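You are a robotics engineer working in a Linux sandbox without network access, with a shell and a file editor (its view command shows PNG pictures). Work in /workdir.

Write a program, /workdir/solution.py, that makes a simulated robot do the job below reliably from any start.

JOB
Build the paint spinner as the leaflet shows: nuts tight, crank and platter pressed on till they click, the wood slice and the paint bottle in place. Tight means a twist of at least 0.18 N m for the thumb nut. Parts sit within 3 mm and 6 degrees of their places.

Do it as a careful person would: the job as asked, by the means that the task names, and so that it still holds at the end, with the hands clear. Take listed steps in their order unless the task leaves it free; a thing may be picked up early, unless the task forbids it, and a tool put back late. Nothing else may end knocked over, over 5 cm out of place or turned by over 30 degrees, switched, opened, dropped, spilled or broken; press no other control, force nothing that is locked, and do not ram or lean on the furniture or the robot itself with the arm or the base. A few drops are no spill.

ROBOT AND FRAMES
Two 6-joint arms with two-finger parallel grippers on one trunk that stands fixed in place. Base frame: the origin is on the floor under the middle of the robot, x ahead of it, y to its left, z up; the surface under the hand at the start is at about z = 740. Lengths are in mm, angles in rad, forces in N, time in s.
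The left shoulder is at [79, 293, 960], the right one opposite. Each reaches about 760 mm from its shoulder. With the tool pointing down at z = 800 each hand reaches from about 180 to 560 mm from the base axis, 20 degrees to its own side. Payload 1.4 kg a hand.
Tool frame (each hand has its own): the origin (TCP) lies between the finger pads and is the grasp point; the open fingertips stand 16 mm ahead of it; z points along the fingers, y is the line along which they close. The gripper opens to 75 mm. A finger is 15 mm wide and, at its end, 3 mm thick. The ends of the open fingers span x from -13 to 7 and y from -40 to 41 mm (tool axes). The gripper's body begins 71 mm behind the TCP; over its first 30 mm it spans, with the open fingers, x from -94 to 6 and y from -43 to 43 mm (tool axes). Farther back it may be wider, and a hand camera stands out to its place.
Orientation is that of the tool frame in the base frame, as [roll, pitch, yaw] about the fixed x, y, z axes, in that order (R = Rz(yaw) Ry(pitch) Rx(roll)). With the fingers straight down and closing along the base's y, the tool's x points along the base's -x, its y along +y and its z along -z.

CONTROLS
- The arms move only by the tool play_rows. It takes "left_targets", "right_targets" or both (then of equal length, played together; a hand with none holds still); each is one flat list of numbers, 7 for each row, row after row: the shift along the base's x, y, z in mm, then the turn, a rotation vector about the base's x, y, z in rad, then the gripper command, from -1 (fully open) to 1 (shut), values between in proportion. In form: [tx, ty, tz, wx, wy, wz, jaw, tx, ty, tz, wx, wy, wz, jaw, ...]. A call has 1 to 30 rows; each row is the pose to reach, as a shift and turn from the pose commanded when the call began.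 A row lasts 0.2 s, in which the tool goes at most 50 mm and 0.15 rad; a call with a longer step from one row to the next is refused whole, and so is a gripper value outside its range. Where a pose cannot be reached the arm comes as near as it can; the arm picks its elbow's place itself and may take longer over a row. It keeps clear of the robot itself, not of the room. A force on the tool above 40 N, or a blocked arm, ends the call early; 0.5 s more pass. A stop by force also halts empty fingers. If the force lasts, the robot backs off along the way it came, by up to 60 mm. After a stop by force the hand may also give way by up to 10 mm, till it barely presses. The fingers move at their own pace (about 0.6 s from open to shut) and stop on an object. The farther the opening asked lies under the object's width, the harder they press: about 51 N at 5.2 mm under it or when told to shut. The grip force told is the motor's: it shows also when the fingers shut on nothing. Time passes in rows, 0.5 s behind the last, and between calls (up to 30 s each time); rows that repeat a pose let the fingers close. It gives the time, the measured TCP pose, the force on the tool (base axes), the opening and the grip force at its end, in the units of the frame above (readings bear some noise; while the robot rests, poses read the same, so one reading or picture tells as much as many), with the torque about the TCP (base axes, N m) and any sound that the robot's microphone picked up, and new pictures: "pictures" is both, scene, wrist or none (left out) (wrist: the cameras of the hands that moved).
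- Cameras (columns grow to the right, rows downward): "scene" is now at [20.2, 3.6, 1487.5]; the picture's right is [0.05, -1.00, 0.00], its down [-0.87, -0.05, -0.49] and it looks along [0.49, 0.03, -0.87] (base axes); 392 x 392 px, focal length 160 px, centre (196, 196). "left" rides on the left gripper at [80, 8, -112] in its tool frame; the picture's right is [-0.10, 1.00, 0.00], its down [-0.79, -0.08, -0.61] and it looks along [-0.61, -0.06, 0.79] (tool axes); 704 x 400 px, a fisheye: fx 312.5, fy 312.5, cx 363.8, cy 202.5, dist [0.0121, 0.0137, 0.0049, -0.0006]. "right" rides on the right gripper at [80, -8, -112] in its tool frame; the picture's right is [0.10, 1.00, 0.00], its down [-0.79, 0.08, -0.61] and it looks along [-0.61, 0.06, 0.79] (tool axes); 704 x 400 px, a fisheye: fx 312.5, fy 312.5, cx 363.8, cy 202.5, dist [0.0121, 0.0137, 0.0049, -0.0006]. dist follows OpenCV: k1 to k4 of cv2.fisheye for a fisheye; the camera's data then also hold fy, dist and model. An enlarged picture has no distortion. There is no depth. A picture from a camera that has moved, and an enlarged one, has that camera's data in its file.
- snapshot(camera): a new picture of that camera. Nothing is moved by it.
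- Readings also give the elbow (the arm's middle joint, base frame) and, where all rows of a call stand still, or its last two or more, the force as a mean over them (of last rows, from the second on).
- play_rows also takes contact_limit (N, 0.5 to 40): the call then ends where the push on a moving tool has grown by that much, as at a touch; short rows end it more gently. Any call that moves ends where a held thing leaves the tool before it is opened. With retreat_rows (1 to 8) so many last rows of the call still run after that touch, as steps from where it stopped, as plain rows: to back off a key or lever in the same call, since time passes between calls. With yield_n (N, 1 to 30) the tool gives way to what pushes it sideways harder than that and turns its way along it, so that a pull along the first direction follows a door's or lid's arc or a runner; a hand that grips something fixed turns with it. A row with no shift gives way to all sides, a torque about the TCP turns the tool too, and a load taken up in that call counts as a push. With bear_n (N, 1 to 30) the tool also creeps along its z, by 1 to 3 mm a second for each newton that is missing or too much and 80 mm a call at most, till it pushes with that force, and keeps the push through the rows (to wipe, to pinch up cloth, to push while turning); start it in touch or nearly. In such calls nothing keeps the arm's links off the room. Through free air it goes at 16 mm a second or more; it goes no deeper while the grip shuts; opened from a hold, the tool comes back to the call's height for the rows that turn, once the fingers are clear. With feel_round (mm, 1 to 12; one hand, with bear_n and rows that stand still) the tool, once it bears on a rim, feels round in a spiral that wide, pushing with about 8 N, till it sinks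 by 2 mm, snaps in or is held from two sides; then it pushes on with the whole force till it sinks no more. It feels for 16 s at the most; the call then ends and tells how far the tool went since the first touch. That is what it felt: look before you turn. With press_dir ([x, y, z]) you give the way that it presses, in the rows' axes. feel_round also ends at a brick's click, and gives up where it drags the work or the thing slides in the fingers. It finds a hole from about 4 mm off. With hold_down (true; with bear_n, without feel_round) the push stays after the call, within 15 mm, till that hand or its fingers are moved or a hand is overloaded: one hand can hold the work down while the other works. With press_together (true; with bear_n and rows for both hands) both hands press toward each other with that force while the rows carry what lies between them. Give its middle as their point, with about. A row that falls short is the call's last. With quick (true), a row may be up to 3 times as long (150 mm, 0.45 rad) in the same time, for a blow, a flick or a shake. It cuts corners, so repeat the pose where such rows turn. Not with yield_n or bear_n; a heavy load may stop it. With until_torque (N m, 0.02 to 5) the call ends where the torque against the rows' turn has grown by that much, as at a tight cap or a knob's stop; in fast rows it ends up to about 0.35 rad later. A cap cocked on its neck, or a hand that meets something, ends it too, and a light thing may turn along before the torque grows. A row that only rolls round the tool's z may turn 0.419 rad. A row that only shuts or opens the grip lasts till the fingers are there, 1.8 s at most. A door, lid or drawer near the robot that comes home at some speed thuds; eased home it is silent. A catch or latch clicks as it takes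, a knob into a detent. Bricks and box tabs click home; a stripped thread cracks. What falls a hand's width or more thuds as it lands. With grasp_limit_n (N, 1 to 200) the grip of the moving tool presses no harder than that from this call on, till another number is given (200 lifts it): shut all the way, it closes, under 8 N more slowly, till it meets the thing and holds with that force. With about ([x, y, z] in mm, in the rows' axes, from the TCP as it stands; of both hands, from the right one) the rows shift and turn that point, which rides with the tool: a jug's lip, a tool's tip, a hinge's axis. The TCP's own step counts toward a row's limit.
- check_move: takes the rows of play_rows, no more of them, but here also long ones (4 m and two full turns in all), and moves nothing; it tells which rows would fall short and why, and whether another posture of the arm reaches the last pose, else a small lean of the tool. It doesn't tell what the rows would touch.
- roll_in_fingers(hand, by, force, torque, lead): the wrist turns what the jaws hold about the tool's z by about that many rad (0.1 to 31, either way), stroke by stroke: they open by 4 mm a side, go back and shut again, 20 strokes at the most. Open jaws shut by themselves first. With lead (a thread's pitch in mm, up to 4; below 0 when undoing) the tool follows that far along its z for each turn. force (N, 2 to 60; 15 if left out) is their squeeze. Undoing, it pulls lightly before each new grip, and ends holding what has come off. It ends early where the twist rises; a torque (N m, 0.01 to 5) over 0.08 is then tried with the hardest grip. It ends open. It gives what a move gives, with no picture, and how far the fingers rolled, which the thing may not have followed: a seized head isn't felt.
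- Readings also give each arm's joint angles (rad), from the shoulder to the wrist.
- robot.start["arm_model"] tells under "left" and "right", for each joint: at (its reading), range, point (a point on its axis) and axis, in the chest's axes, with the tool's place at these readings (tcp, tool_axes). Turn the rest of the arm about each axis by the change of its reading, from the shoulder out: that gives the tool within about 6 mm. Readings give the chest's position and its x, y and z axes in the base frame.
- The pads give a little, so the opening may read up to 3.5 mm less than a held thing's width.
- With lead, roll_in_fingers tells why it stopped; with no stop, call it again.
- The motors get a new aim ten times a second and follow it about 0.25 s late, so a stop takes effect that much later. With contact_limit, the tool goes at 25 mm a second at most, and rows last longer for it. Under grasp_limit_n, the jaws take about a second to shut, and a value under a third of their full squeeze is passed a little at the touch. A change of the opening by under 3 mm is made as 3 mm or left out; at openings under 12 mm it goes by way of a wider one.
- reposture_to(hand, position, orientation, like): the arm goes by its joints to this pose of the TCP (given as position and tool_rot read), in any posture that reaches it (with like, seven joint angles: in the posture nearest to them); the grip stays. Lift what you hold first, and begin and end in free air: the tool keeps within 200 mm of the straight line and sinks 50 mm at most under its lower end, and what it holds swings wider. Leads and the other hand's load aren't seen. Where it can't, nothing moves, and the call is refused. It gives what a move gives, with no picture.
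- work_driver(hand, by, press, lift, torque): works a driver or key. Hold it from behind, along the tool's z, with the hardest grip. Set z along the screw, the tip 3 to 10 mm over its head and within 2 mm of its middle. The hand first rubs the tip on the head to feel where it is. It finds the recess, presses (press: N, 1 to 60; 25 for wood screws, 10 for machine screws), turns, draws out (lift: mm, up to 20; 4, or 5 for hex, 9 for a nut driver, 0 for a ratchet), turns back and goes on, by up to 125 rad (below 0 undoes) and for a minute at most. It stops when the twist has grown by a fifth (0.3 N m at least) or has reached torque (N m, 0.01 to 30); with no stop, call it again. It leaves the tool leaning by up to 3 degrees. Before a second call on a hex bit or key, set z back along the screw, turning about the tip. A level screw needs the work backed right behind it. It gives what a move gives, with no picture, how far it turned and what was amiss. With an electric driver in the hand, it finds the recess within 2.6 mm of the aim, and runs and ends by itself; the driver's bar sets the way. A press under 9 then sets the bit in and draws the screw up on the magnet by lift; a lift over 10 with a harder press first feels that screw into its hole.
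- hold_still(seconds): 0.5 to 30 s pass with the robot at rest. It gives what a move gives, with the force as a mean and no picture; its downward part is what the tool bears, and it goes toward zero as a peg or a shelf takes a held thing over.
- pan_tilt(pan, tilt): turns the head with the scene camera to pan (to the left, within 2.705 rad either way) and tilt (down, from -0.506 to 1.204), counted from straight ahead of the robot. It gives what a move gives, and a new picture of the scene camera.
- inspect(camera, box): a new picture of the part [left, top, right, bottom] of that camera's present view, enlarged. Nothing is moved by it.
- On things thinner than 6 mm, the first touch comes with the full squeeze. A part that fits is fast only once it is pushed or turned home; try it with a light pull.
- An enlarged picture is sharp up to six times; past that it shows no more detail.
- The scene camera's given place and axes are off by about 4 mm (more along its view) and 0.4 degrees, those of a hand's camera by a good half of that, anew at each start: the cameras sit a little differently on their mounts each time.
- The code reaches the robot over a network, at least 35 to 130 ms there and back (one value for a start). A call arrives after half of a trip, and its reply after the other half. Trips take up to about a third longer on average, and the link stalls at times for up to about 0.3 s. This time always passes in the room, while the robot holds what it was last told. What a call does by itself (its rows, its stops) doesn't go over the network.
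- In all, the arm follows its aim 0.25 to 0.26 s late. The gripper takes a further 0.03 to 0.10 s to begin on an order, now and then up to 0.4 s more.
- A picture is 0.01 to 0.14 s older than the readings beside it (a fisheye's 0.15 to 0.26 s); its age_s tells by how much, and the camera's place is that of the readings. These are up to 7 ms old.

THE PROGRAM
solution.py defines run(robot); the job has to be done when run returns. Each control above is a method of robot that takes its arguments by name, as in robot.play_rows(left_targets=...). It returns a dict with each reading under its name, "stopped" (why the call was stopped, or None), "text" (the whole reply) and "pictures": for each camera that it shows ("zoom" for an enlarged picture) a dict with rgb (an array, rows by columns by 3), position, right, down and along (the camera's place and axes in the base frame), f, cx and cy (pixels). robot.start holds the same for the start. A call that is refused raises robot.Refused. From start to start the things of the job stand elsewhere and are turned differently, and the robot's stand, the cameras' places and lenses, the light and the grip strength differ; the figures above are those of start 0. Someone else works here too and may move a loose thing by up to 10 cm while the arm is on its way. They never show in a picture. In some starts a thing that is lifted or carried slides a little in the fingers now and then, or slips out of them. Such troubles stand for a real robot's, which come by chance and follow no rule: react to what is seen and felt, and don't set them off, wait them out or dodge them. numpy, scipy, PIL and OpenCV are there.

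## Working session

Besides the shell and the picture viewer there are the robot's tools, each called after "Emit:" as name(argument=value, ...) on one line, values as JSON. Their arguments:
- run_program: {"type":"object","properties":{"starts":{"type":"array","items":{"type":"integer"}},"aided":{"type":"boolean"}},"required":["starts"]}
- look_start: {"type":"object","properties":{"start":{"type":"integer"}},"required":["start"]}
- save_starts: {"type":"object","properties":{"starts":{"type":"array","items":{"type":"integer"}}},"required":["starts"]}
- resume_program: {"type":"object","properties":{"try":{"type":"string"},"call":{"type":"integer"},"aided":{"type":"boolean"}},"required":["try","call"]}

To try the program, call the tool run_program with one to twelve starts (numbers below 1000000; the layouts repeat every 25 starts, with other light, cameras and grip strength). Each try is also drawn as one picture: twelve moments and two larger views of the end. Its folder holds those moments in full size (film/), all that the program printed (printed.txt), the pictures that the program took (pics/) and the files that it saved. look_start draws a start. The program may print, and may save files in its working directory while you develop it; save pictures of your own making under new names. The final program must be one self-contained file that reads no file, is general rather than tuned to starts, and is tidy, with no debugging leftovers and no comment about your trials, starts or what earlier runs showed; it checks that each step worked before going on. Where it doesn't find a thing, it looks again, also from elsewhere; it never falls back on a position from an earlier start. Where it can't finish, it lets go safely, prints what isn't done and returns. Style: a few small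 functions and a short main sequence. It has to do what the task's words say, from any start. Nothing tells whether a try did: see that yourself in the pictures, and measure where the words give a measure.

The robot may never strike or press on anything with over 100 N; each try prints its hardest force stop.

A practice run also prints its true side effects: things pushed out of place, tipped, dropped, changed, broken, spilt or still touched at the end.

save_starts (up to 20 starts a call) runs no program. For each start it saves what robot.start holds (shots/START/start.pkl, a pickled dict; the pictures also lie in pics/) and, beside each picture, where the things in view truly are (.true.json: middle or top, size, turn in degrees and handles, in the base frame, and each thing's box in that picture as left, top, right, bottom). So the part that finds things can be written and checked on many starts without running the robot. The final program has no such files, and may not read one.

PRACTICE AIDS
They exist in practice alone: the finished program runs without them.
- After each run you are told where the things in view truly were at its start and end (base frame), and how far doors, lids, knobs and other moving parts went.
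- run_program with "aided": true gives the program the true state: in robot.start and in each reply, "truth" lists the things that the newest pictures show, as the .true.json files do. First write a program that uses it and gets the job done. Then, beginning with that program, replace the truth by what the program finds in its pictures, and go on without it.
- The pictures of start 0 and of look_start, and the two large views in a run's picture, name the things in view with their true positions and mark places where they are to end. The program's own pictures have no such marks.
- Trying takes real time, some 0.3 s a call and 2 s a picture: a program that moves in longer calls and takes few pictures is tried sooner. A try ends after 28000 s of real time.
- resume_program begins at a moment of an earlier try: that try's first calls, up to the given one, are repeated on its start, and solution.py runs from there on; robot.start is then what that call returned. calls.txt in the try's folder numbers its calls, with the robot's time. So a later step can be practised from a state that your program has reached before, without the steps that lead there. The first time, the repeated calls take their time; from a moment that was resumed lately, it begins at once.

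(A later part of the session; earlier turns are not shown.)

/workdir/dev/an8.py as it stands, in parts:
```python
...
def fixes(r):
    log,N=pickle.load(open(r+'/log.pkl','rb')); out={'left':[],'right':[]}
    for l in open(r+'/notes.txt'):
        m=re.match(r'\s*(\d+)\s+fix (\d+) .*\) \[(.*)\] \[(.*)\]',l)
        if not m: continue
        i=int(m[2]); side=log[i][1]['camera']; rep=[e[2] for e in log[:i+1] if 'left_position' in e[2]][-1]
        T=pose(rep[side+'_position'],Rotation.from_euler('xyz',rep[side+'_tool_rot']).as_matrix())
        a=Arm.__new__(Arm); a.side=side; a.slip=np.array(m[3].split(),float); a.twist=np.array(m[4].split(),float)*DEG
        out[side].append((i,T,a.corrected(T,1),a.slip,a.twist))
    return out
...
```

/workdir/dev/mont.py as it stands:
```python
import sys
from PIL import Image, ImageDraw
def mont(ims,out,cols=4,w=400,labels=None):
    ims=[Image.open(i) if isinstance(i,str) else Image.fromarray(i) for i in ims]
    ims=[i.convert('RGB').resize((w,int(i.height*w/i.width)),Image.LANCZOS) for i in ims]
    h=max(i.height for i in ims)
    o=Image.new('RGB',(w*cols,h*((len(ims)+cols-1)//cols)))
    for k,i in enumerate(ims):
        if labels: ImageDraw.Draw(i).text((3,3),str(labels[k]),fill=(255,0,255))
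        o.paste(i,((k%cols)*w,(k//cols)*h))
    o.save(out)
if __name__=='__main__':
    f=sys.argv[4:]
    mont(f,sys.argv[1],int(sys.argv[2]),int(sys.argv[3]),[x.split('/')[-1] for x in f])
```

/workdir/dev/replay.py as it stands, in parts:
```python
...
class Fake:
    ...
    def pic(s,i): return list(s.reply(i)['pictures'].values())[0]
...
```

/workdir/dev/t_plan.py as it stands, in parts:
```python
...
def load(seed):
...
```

View /workdir/start0/pics/000_scene.png

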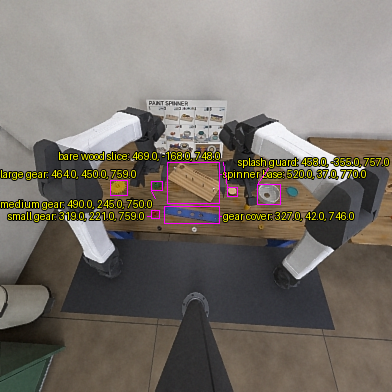

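```bash
cd /workdir; grep -H -E "SETBACK" runs/02[034]*/notes.txt runs/018*/notes.txt | grep -v -E "178" | sed 's/runs\///; s/\/notes.txt//' | cut -c1-150 | awk '{k=$1; sub(/:.*/,"",k); n[k]++; if (n[k]<=3) print}' | head -120; ls runs/024_start184; cat dev/lib.py | head -60
```

```text
020_start126: 848 SETBACK the splash guard does not sit well
020_start126: 862 SETBACK the base is not to be seen
020_start126: 873 SETBACK the base is not to be seen
020_start129:  18 SETBACK the cover is not where it was
020_start130: 374 SETBACK the small gear does not go onto its seat
020_start130: 554 SETBACK the thumb nut is not where it was
020_start130: 914 SETBACK the crank is not where it was
020_start133: 161 SETBACK the fingers missed the washer
020_start133: 175 SETBACK no arm can take the washer there
020_start133: 186 SETBACK no arm can take the washer there
020_start139:  60 SETBACK stopped in row 5 (left hand): the held thing left the tool; the commanded pose is now the measured one
020_start139: 793 SETBACK stopped in row 15 (left hand): the held thing left the tool; the commanded pose is now the measured one
020_start139:1150 SETBACK the paint bottle is not in the hand as it was
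020_start142: 351 SETBACK stopped in row 10 (left hand): the force on the tool passed its limit at 40 N (the readings are from after the stop); the co
020_start142: 413 SETBACK the fingers missed the sleeve
020_start142: 428 SETBACK no arm can take the sleeve there
020_start147: 212 SETBACK the washer is not where it was
020_start149: 642 SETBACK the thumb nut is not where it was
020_start149: 661 SETBACK the thumb nut is not where it was
020_start149: 680 SETBACK the thumb nut is not where it was
023_start155: 150 SETBACK the washer is not where it was
023_start155: 494 SETBACK the thumb nut does not sit well
023_start155: 513 SETBACK the thumb nut is not where it was
023_start157:  62 SETBACK the washer is not where it was
023_start157: 152 SETBACK no washer is to be seen
023_start157: 167 SETBACK no washer is to be seen
023_start158: 195 SETBACK the washer is not where it was
023_start158: 235 SETBACK the washer is not where it was
023_start158: 343 SETBACK stopped in row 1 (left hand): the force on the tool passed its limit at 40 N (the readings are from after the stop); the com
023_start163: 729 SETBACK stopped in row 6 (right hand): the held thing left the tool; the commanded pose is now the measured one
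023_start163: 808 SETBACK the crank does not sit well
023_start163: 832 SETBACK the crank is not to be seen on its seat
023_start166: 242 SETBACK the left arm fell short
023_start166:1149 SETBACK the wood slice does not go onto its seat
023_start166:1320 SETBACK the wood slice does not go onto its seat
023_start167: 124 SETBACK stopped in row 1 (right hand): the force on the tool passed its limit at 40 N (the readings are from after the stop); the co
023_start167: 372 SETBACK the small gear is not where it was
023_start167: 519 SETBACK the sleeve is not where it was
023_start168: 442 SETBACK the left arm fell short
023_start168: 457 SETBACK the left arm fell short
023_start168: 472 SETBACK the left arm fell short
023_start169: 795 SETBACK the splash guard is not where it was
023_start170: 855 SETBACK the thumb nut does not come tight
023_start173: 380 SETBACK the sleeve does not come within reach of its seat
023_start173: 495 SETBACK the sleeve does not come within reach of its seat
023_start173: 610 SETBACK the sleeve does not come within reach of its seat
023_start174:  18 SETBACK the cover is not where it was
023_start174: 617 SETBACK the fingers do not get round the thumb nut
023_start174: 788 SETBACK no crank is to be seen
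024_start176: 155 SETBACK the washer is not where it was
024_start177: 297 SETBACK the sleeve is not where it was
024_start177:1051 SETBACK the wood slice does not sit well
024_start179:  30 SETBACK stopped in row 5 (right hand): the held thing left the tool; the commanded pose is now the measured one
024_start181: 357 SETBACK the sleeve is not where it was
024_start181: 924 SETBACK the fingers do not get round the platter
024_start184:  31 SETBACK stopped in row 7 (right hand): the held thing left the tool; the commanded pose is now the measured one
024_start184: 362 SETBACK stopped in row 20 (left hand): the held thing left the tool; the commanded pose is now the measured one
024_start184: 381 SETBACK no sleeve is to be seen
024_start185: 157 SETBACK the washer is not where it was
024_start197: 457 SETBACK the sleeve is not where it was
024_start197: 618 SETBACK stopped in row 4 (right hand): the held thing left the tool; the commanded pose is now the measured one
024_start197: 834 SETBACK the thumb nut does not sit well
018_start100:  65 SETBACK the washer is not where it was
018_start100: 808 SETBACK the crank does not go onto its seat
018_start100:1079 SETBACK the wood slice does not go onto its seat
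018_start103: 313 SETBACK stopped in row 5 (left hand): the held thing left the tool; the commanded pose is now the measured one
018_start107: 779 SETBACK the crank is not where it was
018_start107: 794 SETBACK the base is not to be seen
018_start107: 805 SETBACK the base is not to be seen
018_start109: 816 SETBACK no crank is to be seen
018_start109: 831 SETBACK no crank is to be seen
018_start109: 842 SETBACK no crank is to be seen
018_start110: 453 SETBACK the cover does not go onto its seat
018_start112:  39 SETBACK the cover is not where it was
018_start112: 581 SETBACK no thumb nut is to be seen
018_start112: 861 SETBACK the crank does not go onto its seat
calls.txt
ckpt.pkl
film
film.png
log.pkl
notes.txt
pics
printed.txt
shots.pkl
solution.py
import sys,pickle,glob,time
sys.path.insert(0,'/workdir/dev')
for _f in sorted(glob.glob('/workdir/dev/src/*.py')): exec(compile(open(_f).read(),_f,'exec'))
from mont import mont
from replay import Fake
np.set_printoptions(precision=2,suppress=True,linewidth=170)
def grid_pic(view,T,ua,va,ur,vr,s=4,w=0,step=10):
    """rectify on the plane of frame T spanned by axes ua (right), va (down)"""
    U,V=np.meshgrid(np.arange(ur[0],ur[1],np.sign(ur[1]-ur[0])/s),np.arange(vr[0],vr[1],np.sign(vr[1]-vr[0])/s))
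    P=np.full(U.shape+(3,),float(w)); P[...,ua]=U; P[...,va]=V
    im=view.sample(view.rgb,view.project(apply(T,P))).copy()
    for k in range(int(min(ur))//step*step,int(max(ur))+1,step):
        c=int(abs(k-ur[0])*s); im[:,c:c+1]=im[:,c:c+1]*.6+(np.array([100,0,0]) if k==0 else np.array([0,100,100])); cv2.putText(im,str(k),(c+1,10),0,.3,(255,255,0))
    for k in range(int(min(vr))//step*step,int(max(vr))+1,step):
        c=int(abs(k-vr[0])*s); im[c:c+1]=im[c:c+1]*.6+(np.array([100,0,0]) if k==0 else np.array([0,100,100])); cv2.putText(im,str(k),(1,c+10),0,.3,(255,255,0))
    return im
def draw(view,shape,frame,im=None,col=(255,0,255),others=(),k=1,spacing=1.0):
    if im is None: im=cv2.resize(view.rgb,None,fx=k,fy=k,interpolation=cv2.INTER_CUBIC)
    p,t=shape.edges(frame,view,others,spacing)
    if len(p):
        for u in (view.project(apply(frame,p))+.5)*k-.5: cv2.circle(im,tuple(np.int32(u*8)),8,col,-1,cv2.LINE_AA,3)
    return im
def save(im,f='/tmp/o.png'): cv2.imwrite(f,np.clip(im,0,255).astype(np.uint8)[...,::-1])
def tiles_of(F):
    out=[]
    for i,e in enumerate(F.log):
        if e[0]=='inspect' and e[1]['camera']=='scene': out.append(View(F.pic(i)))
        elif out: break
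    return out
def note(*a): pass
class LOGGED: log=[0]
def shot(*a): pass
def checkpoint(*a): pass
KINDS=(BASE,COVER,GUARD,*PARTS[1:])
```

```bash
cd /workdir; for f in runs/*/notes.txt; do awk -v f=$f '/CARRY/{c=$0} /picked/{p=$1} /SETBACK.*held thing left/{print f, "|", c, "| picked at", p, "|", $1, $3,$4,$5,$6}' $f; done | sed 's/runs\///; s/\/notes.txt//' | cut -c1-170; echo; for f in runs/02[034]*/notes.txt runs/018*/notes.txt; do echo -n "$(grep -c CARRY $f) "; done; echo; cat runs/024_start184/printed.txt | tail -20; ls runs/024_start184/pics | tail -5
```

```text
018_start103 |  297 CARRY medium gear left 20.00 True [560.5 171.1] [432.4 -18.2] 3.74 | picked at 312 | 313 stopped in row 5
019_start14 |  116 CARRY large gear left 0.00 True [428.4 562.7] [420.9  18.6] 1.59 | picked at 131 | 132 stopped in row 5
019_start2 |   13 CARRY cover left 0.00 False [358.5 108.3] [460. 510.] 8.33 | picked at 31 | 32 stopped in row 4
020_start139 |   41 CARRY base left 10.00 False [491.3  94.4] [441.3  74.4] 1.40 | picked at 55 | 60 stopped in row 5
020_start139 |  777 CARRY crank left 42.00 False [646.2  45.2] [ 500. -120.] 10.72 | picked at 792 | 793 stopped in row 15
020_start139 | 1178 CARRY paint bottle left 12.00 True [311.  -55.6] [488.2 189. ] 3.40 | picked at 1196 | 1197 stopped in row 6
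023_start163 |  713 CARRY crank right 0.00 False [ 322.2 -305.8] [280. -60.] 8.16 | picked at 728 | 729 stopped in row 6
024_start179 |   13 CARRY cover right 10.00 False [374.4  20. ] [ 460. -510.] 8.65 | picked at 29 | 30 stopped in row 5
024_start184 |   13 CARRY base right 20.00 False [487.1 -97.2] [427.1 -37.2] 1.78 | picked at 27 | 31 stopped in row 7
024_start184 |  344 CARRY sleeve left 42.00 False [662.   52.2] [ 340. -210.] 9.83 | picked at 361 | 362 stopped in row 20
024_start197 |  602 CARRY thumb nut right 0.00 True [ 481.9 -473.6] [343.1 -90.1] 1.23 | picked at 617 | 618 stopped in row 4

15 20 21 22 5 18 23 13 24 20 19 4 25 15 23 18 12 19 21 17 36 22 19 20 21 12 21 23 10 20 19 22 23 20 18 23 21 15 13 21 24 20 
Setback: stopped in row 7 (right hand): the held thing left the tool; the commanded pose is now the measured one
Setback: stopped in row 20 (left hand): the held thing left the tool; the commanded pose is now the measured one
Setback: no sleeve is to be seen
Setback: no sleeve is to be seen
Setback: no sleeve is to be seen
Setback: no sleeve is to be seen
Setback: no sleeve is to be seen
Setback: no sleeve is to be seen
Not finished: no sleeve is to be seen. Not fitted: sleeve, cover, thumb nut, thumb nut, crank, splash guard, platter, wood slice, paint bottle.
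real time 1562, cpu 264, rss 434
524_zoom.png
525_zoom.json
525_zoom.png
526_zoom.json
526_zoom.png
```

```bash
cd /workdir; ls shots | head -30; python3 - <<'E'
import json,glob
f=sorted(glob.glob('/workdir/shots/*/pics/*scene*.true.json'))[0]
print(f); d=json.load(open(f))
for t in (d if isinstance(d,list) else d.get('things',d)): print(t)
E
```

```text
0
1
10
11
12
13
14
15
16
17
18
19
2
20
21
22
23
24
3
4
5
6
7
8
9
/workdir/shots/0/pics/000_scene.true.json
{'name': 'spinner base', 'centre': [520.0, 37.0, 770.0], 'size': [280.0, 134.0, 61.0], 'yaw': 61.0, 'tilt': 0, 'foot_top_z': [740.0, 801.0], 'box': [167, 162, 219, 203]}
{'name': 'thick washer', 'centre': [249.0, 21.0, 744.0], 'size': [22.0, 22.0, 8.0], 'yaw': 109.0, 'tilt': 0, 'foot_top_z': [740.0, 748.0]}
{'name': 'large gear', 'centre': [464.0, 450.0, 759.0], 'size': [90.0, 90.0, 38.0], 'yaw': -47.0, 'tilt': 0, 'foot_top_z': [740.0, 778.0], 'box': [110, 180, 127, 195]}
{'name': 'thick washer', 'centre': [631.0, 250.0, 744.0], 'size': [22.0, 22.0, 8.0], 'yaw': -103.0, 'tilt': 0, 'foot_top_z': [740.0, 748.0]}
{'name': 'medium gear', 'centre': [490.0, 245.0, 750.0], 'size': [54.0, 55.0, 21.0], 'yaw': -15.0, 'tilt': 0, 'foot_top_z': [740.0, 761.0], 'box': [151, 181, 162, 190]}
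{'name': 'thick washer', 'centre': [662.0, 420.0, 744.0], 'size': [22.0, 22.0, 8.0], 'yaw': 92.0, 'tilt': 0, 'foot_top_z': [740.0, 748.0]}
{'name': 'small gear', 'centre': [319.0, 221.0, 759.0], 'size': [41.0, 39.0, 38.0], 'yaw': -11.0, 'tilt': 0, 'foot_top_z': [740.0, 778.0], 'box': [151, 210, 159, 218]}
{'name': 'spacer sleeve', 'centre': [245.0, 187.0, 751.0], 'size': [18.0, 18.0, 22.0], 'yaw': 36.0, 'tilt': 0, 'foot_top_z': [740.0, 762.0]}
{'name': 'spacer sleeve', 'centre': [390.0, 352.0, 751.0], 'size': [18.0, 18.0, 22.0], 'yaw': -115.0, 'tilt': 0, 'foot_top_z': [740.0, 762.0]}
{'name': 'gear cover', 'centre': [327.0, 42.0, 746.0], 'size': [272.0, 42.0, 12.0], 'yaw': -97.0, 'tilt': 0, 'foot_top_z': [740.0, 752.0], 'box': [164, 206, 219, 223]}
{'name': 'splash guard', 'centre': [458.0, -355.0, 757.0], 'size': [108.0, 108.0, 35.0], 'yaw': -13.0, 'tilt': 0, 'foot_top_z': [740.0, 775.0], 'box': [257, 184, 280, 204]}
{'name': 'bare wood slice', 'centre': [469.0, -168.0, 748.0], 'size': [48.0, 48.0, 16.0], 'yaw': -17.0, 'tilt': 0, 'foot_top_z': [740.0, 756.0], 'box': [227, 187, 237, 196]}
{'name': 'paint dropper bottle', 'centre': [379.0, -237.0, 779.0], 'size': [28.0, 28.0, 78.0], 'yaw': 15.0, 'tilt': 0, 'foot_top_z': [740.0, 818.0]}
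{'name': 'thumb nut', 'centre': [310.0, -211.0, 746.0], 'size': [26.0, 26.0, 13.0], 'yaw': -124.0, 'tilt': 0, 'foot_top_z': [740.0, 753.0]}
{'name': 'thumb nut', 'centre': [278.0, -296.0, 746.0], 'size': [26.0, 26.0, 13.0], 'yaw': 29.0, 'tilt': 0, 'foot_top_z': [740.0, 753.0]}
{'name': 'crank', 'centre': [555.0, -209.0, 759.0], 'size': [58.0, 36.0, 39.0], 'yaw': 112.0, 'tilt': 0, 'foot_top_z': [740.0, 779.0]}
```

```bash
cd /workdir; grep -n -A22 "SETBACK stopped in row 4" runs/024_start197/notes.txt | cut -c1-170; grep -n "CARRY thumb" runs/024_start197/notes.txt; grep -A14 "SETBACK stopped in row 6" runs/023_start163/notes.txt | cut -c1-170; cat dev/shots.py dev/pics.py dev/replay.py
```

```text
444: 618 SETBACK stopped in row 4 (right hand): the held thing left the tool; the commanded pose is now the measured one
445- 618 RETRY 2
446- 632 survey 9 [ 415.4 -188.4] -51.28
447- 632 WORK point to push on right 0.00 0.89
448- 635   fix 635 ((317), 330) [13.   8.5 -2. ] [ 5.  -1.8 -1.5]
449- 636   see base [-0.1  0.4  0.3] 0.01 ev0.70 0.73
450- 636  SEATED thumb nut [-0.1 -0.1 14.4] 0.91 -20.81 0.05
451- 636 CARRY thumb nut right 10.00 True [ 313.3 -386.1] [343.  -89.6] 1.81
452- 639   fix 639 ((306), 331) [19.1  6.7 -2.2] [ 4.9 -1.2 -1.7]
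453- 640   see thumb nut [-0.1  0.2  0.4] -1.23 ev0.66 0.88
454- 641   settle [0.4 0.4 0.3] [-0.3  0.1  0.3] [ 1.6 -4.  -2.4 -0.8  0.4 -1.6]
455- 644   fix 644 ((291), 305) [19.6  7.3 -1.9] [ 4.9 -1.1 -1.5]
456- 645   see thumb nut [-0.2 -0.1  0.2] -0.19 ev0.72 0.90
457- 646   settle [0.6 0.  0.6] [0.1 0.1 0.1] [ 1.6 -4.  -2.4 -0.8  0.4 -1.6]
458- 647  width 23.90 58.40 [0.3, 0.5, -0.1]
459- 649   fix 649 ((344), 357) [19.7  7.5 -1.8] [ 5.  -1.1 -1.5]
460- 650   see thumb nut [-0.2  0.2  0.1] 0.21 ev0.70 0.94
461- 650  picked [-0.8  0.2 -1.7] [-0.   0.1 -0.5]
462- 653   fix 653 ((294), 300) [13.1  7.7 -2. ] [ 5.  -1.6 -1.5]
463- 654   grasp [-0.3 -0.   0.5] [-0.  -0.  -0.1] 0.90 23.90
464- 654   see base [-0.  0. -0.] 0.08 ev0.67 0.75
465- 654  hover [-5.   4.  23.8] [-0.3  0.  -0.3]
466- 655   settle [2.  1.1 0.4] [ 0.4 -0.1  0.2] [ 1.6 -4.  -2.4 -0.8  0.4 -1.6]
431: 602 CARRY thumb nut right 0.00 True [ 481.9 -473.6] [343.1 -90.1] 1.23
451: 636 CARRY thumb nut right 10.00 True [ 313.3 -386.1] [343.  -89.6] 1.81
553: 790 CARRY thumb nut right 10.00 True [ 498.3 -429.1] [ 493.3 -279.3] 2.09
621: 906 CARRY thumb nut right 12.00 True [ 493.1 -279.8] [ 493.1 -279.1] 2.35
664: 964 CARRY thumb nut right 0.00 True [ 493.3 -279.7] [ 493.2 -279.2] 2.69
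702:1017 CARRY thumb nut right 10.00 True [ 492.7 -280.7] [ 492.6 -279.8] 3.22
 729 SETBACK stopped in row 6 (right hand): the held thing left the tool; the commanded pose is now the measured one
 729 RETRY 2
 743 survey 7 [418.1  90.3] -105.12
 743 CARRY crank right 0.00 False [ 288.5 -273.5] [280. -60.] 7.96
 746   fix 746 ((376), 382) [0.6 1.4 2.1] [-0.5  1.6 -1.7]
 747   see crank [ 0.2 -0.4  0.2] -2.90 ev0.39 0.36
 748   settle [ 1.  -0.7  1.6] [-0.3 -0.3 -0.1] [ 0.8 -0.4 -4.   0.3 -1.9 -4. ]
 751   fix 751 ((318), 331) [1.  2.2 2.4] [-0.4  1.6 -1.5]
 752   see crank [-0.3  0.7  0. ] 1.30 ev0.29 0.39
 753   settle [ 1.5 -1.2  1.2] [-0.4 -0.6  0.3] [ 0.8 -0.4 -4.   0.3 -1.9 -4. ]
 754  width 34.90 59.30 [-0.5, -0.6, 2.3]
 756   fix 756 ((296), 309) [1.  0.4 2.3] [-0.5  1.7 -1.8]
 757   see crank [-4.   2.4 -0. ] 0.83 ev0.31 0.39
 757  picked [ 3.4 -0.1 -2.7] [-0.2 -0.8 -1.1]
 761   fix 761 ((270), 284) [ 1.   2.1 -0.8] [ 0.1  0.8 -1.6]
exec(open('dev/lib.py').read())
# shots.py run first_call last_call [w|z] : overlays of fits
run=sys.argv[1]; F=Fake(run); S=pickle.load(open(run+'/shots.pkl','rb')); ims={}
calls=[(int(a.split('-')[0]),int(a.split('-')[-1])) for a in sys.argv[2].split(',')]; mode=sys.argv[3] if len(sys.argv)>3 else 'z'
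for out,frame,share in S:
    for k,(call,fr,px) in enumerate(out):
        if any(a<=call<=b for a,b in calls) and 'wz'[k] in mode:
            if call not in ims: ims[call]=[F.pic(call)['rgb'].copy(),[]]
            im,l=ims[call]; col=[(255,0,255),(0,255,255),(255,255,0),(0,255,0)][len(l)%4]; l.append('%.2f'%share)
            if 'n' not in mode:
                for u in px[::(1 if k else 2)]: cv2.circle(im,tuple(np.int32(u*8)),(10 if k else 5),col,-1,cv2.LINE_AA,3)
n=len(ims); cols=min(n,int(sys.argv[4]) if len(sys.argv)>4 else 4)
mont([v[0] for v in ims.values()],'/tmp/o.png',cols,min(704,1400//cols),[f'{c} {" ".join(v[1])}' for c,v in ims.items()])
exec(open('dev/lib.py').read())
F=Fake(sys.argv[1]); calls=[int(c) for c in sys.argv[2].split(',')]; cols=int(sys.argv[3]) if len(sys.argv)>3 else 2
mont([F.pic(c)['rgb'] for c in calls],'/tmp/o.png',cols,min(704,1400//cols),calls)
import pickle, glob, numpy as np, cv2
class Refused(Exception): pass
class Fake:
    Refused=Refused
    def __init__(s,run):
        s.run=run; s.log,s.notes=pickle.load(open(run+'/log.pkl','rb')); s.i=0; s.files={}
        F={c:sorted(glob.glob(f'{run}/pics/*_{c}.png'),key=lambda f:int(f.split('/')[-1].split('_')[0])) for c in('scene','left','right','zoom')}
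        for i,e in enumerate(s.log):
            for c in e[2].get('pictures',{}): s.files[i,c]=F[c].pop(0) if F[c] else None
        s.start=s.reply(0)
    def file(s,i): return [f for (j,c),f in s.files.items() if j==i][0]
    def pic(s,i): return list(s.reply(i)['pictures'].values())[0]
    def reply(s,i):
        r=dict(s.log[i][2]); r['pictures']={c:dict(p,rgb=cv2.imread(s.files[i,c])[...,::-1].copy()) for c,p in r.get('pictures',{}).items()}
        return r
    def __getattr__(s,name):
        def call(**k):
            s.i+=1
            if s.i>=len(s.log): raise SystemExit('end of log')
            if s.log[s.i][0]!=name: raise SystemExit(f'diverged at {s.i}: {name} vs {s.log[s.i][0]}')
            if 'refused' in s.log[s.i][2]: raise Refused(s.log[s.i][2]['refused'])
            return s.reply(s.i)
        return call
```

```bash
cd /workdir; cat > /tmp/a.py <<'E'
exec(open('dev/lib.py').read())
F=Fake('runs/024_start197'); G=Fake('runs/023_start163'); H=Fake('runs/024_start184')
def zs(F,a,b): return [i for i in range(a,b) if F.log[i][0]=='inspect' and F.log[i][1]['camera']!='scene']
a=zs(F,790,815); b=zs(G,743,770); c=zs(G,713,729)
print(a,b,c)
ims=[F.pic(640)['rgb'],F.pic(645)['rgb'],F.pic(a[0])['rgb'],F.pic(a[1])['rgb'],G.pic(c[0])['rgb'],G.pic(b[0])['rgb'],G.pic(b[1])['rgb'],G.pic(b[-1])['rgb']]
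print(ims[0].shape)
mont(ims,'/tmp/o.png',4,350,[640,645,a[0],a[1],c[0],b[0],b[1],b[-1]])
E
python3 /tmp/a.py
```

```text
[794, 799, 804, 808] [747, 752, 757, 762, 769] [717, 722, 728]
(704, 704, 3)
```

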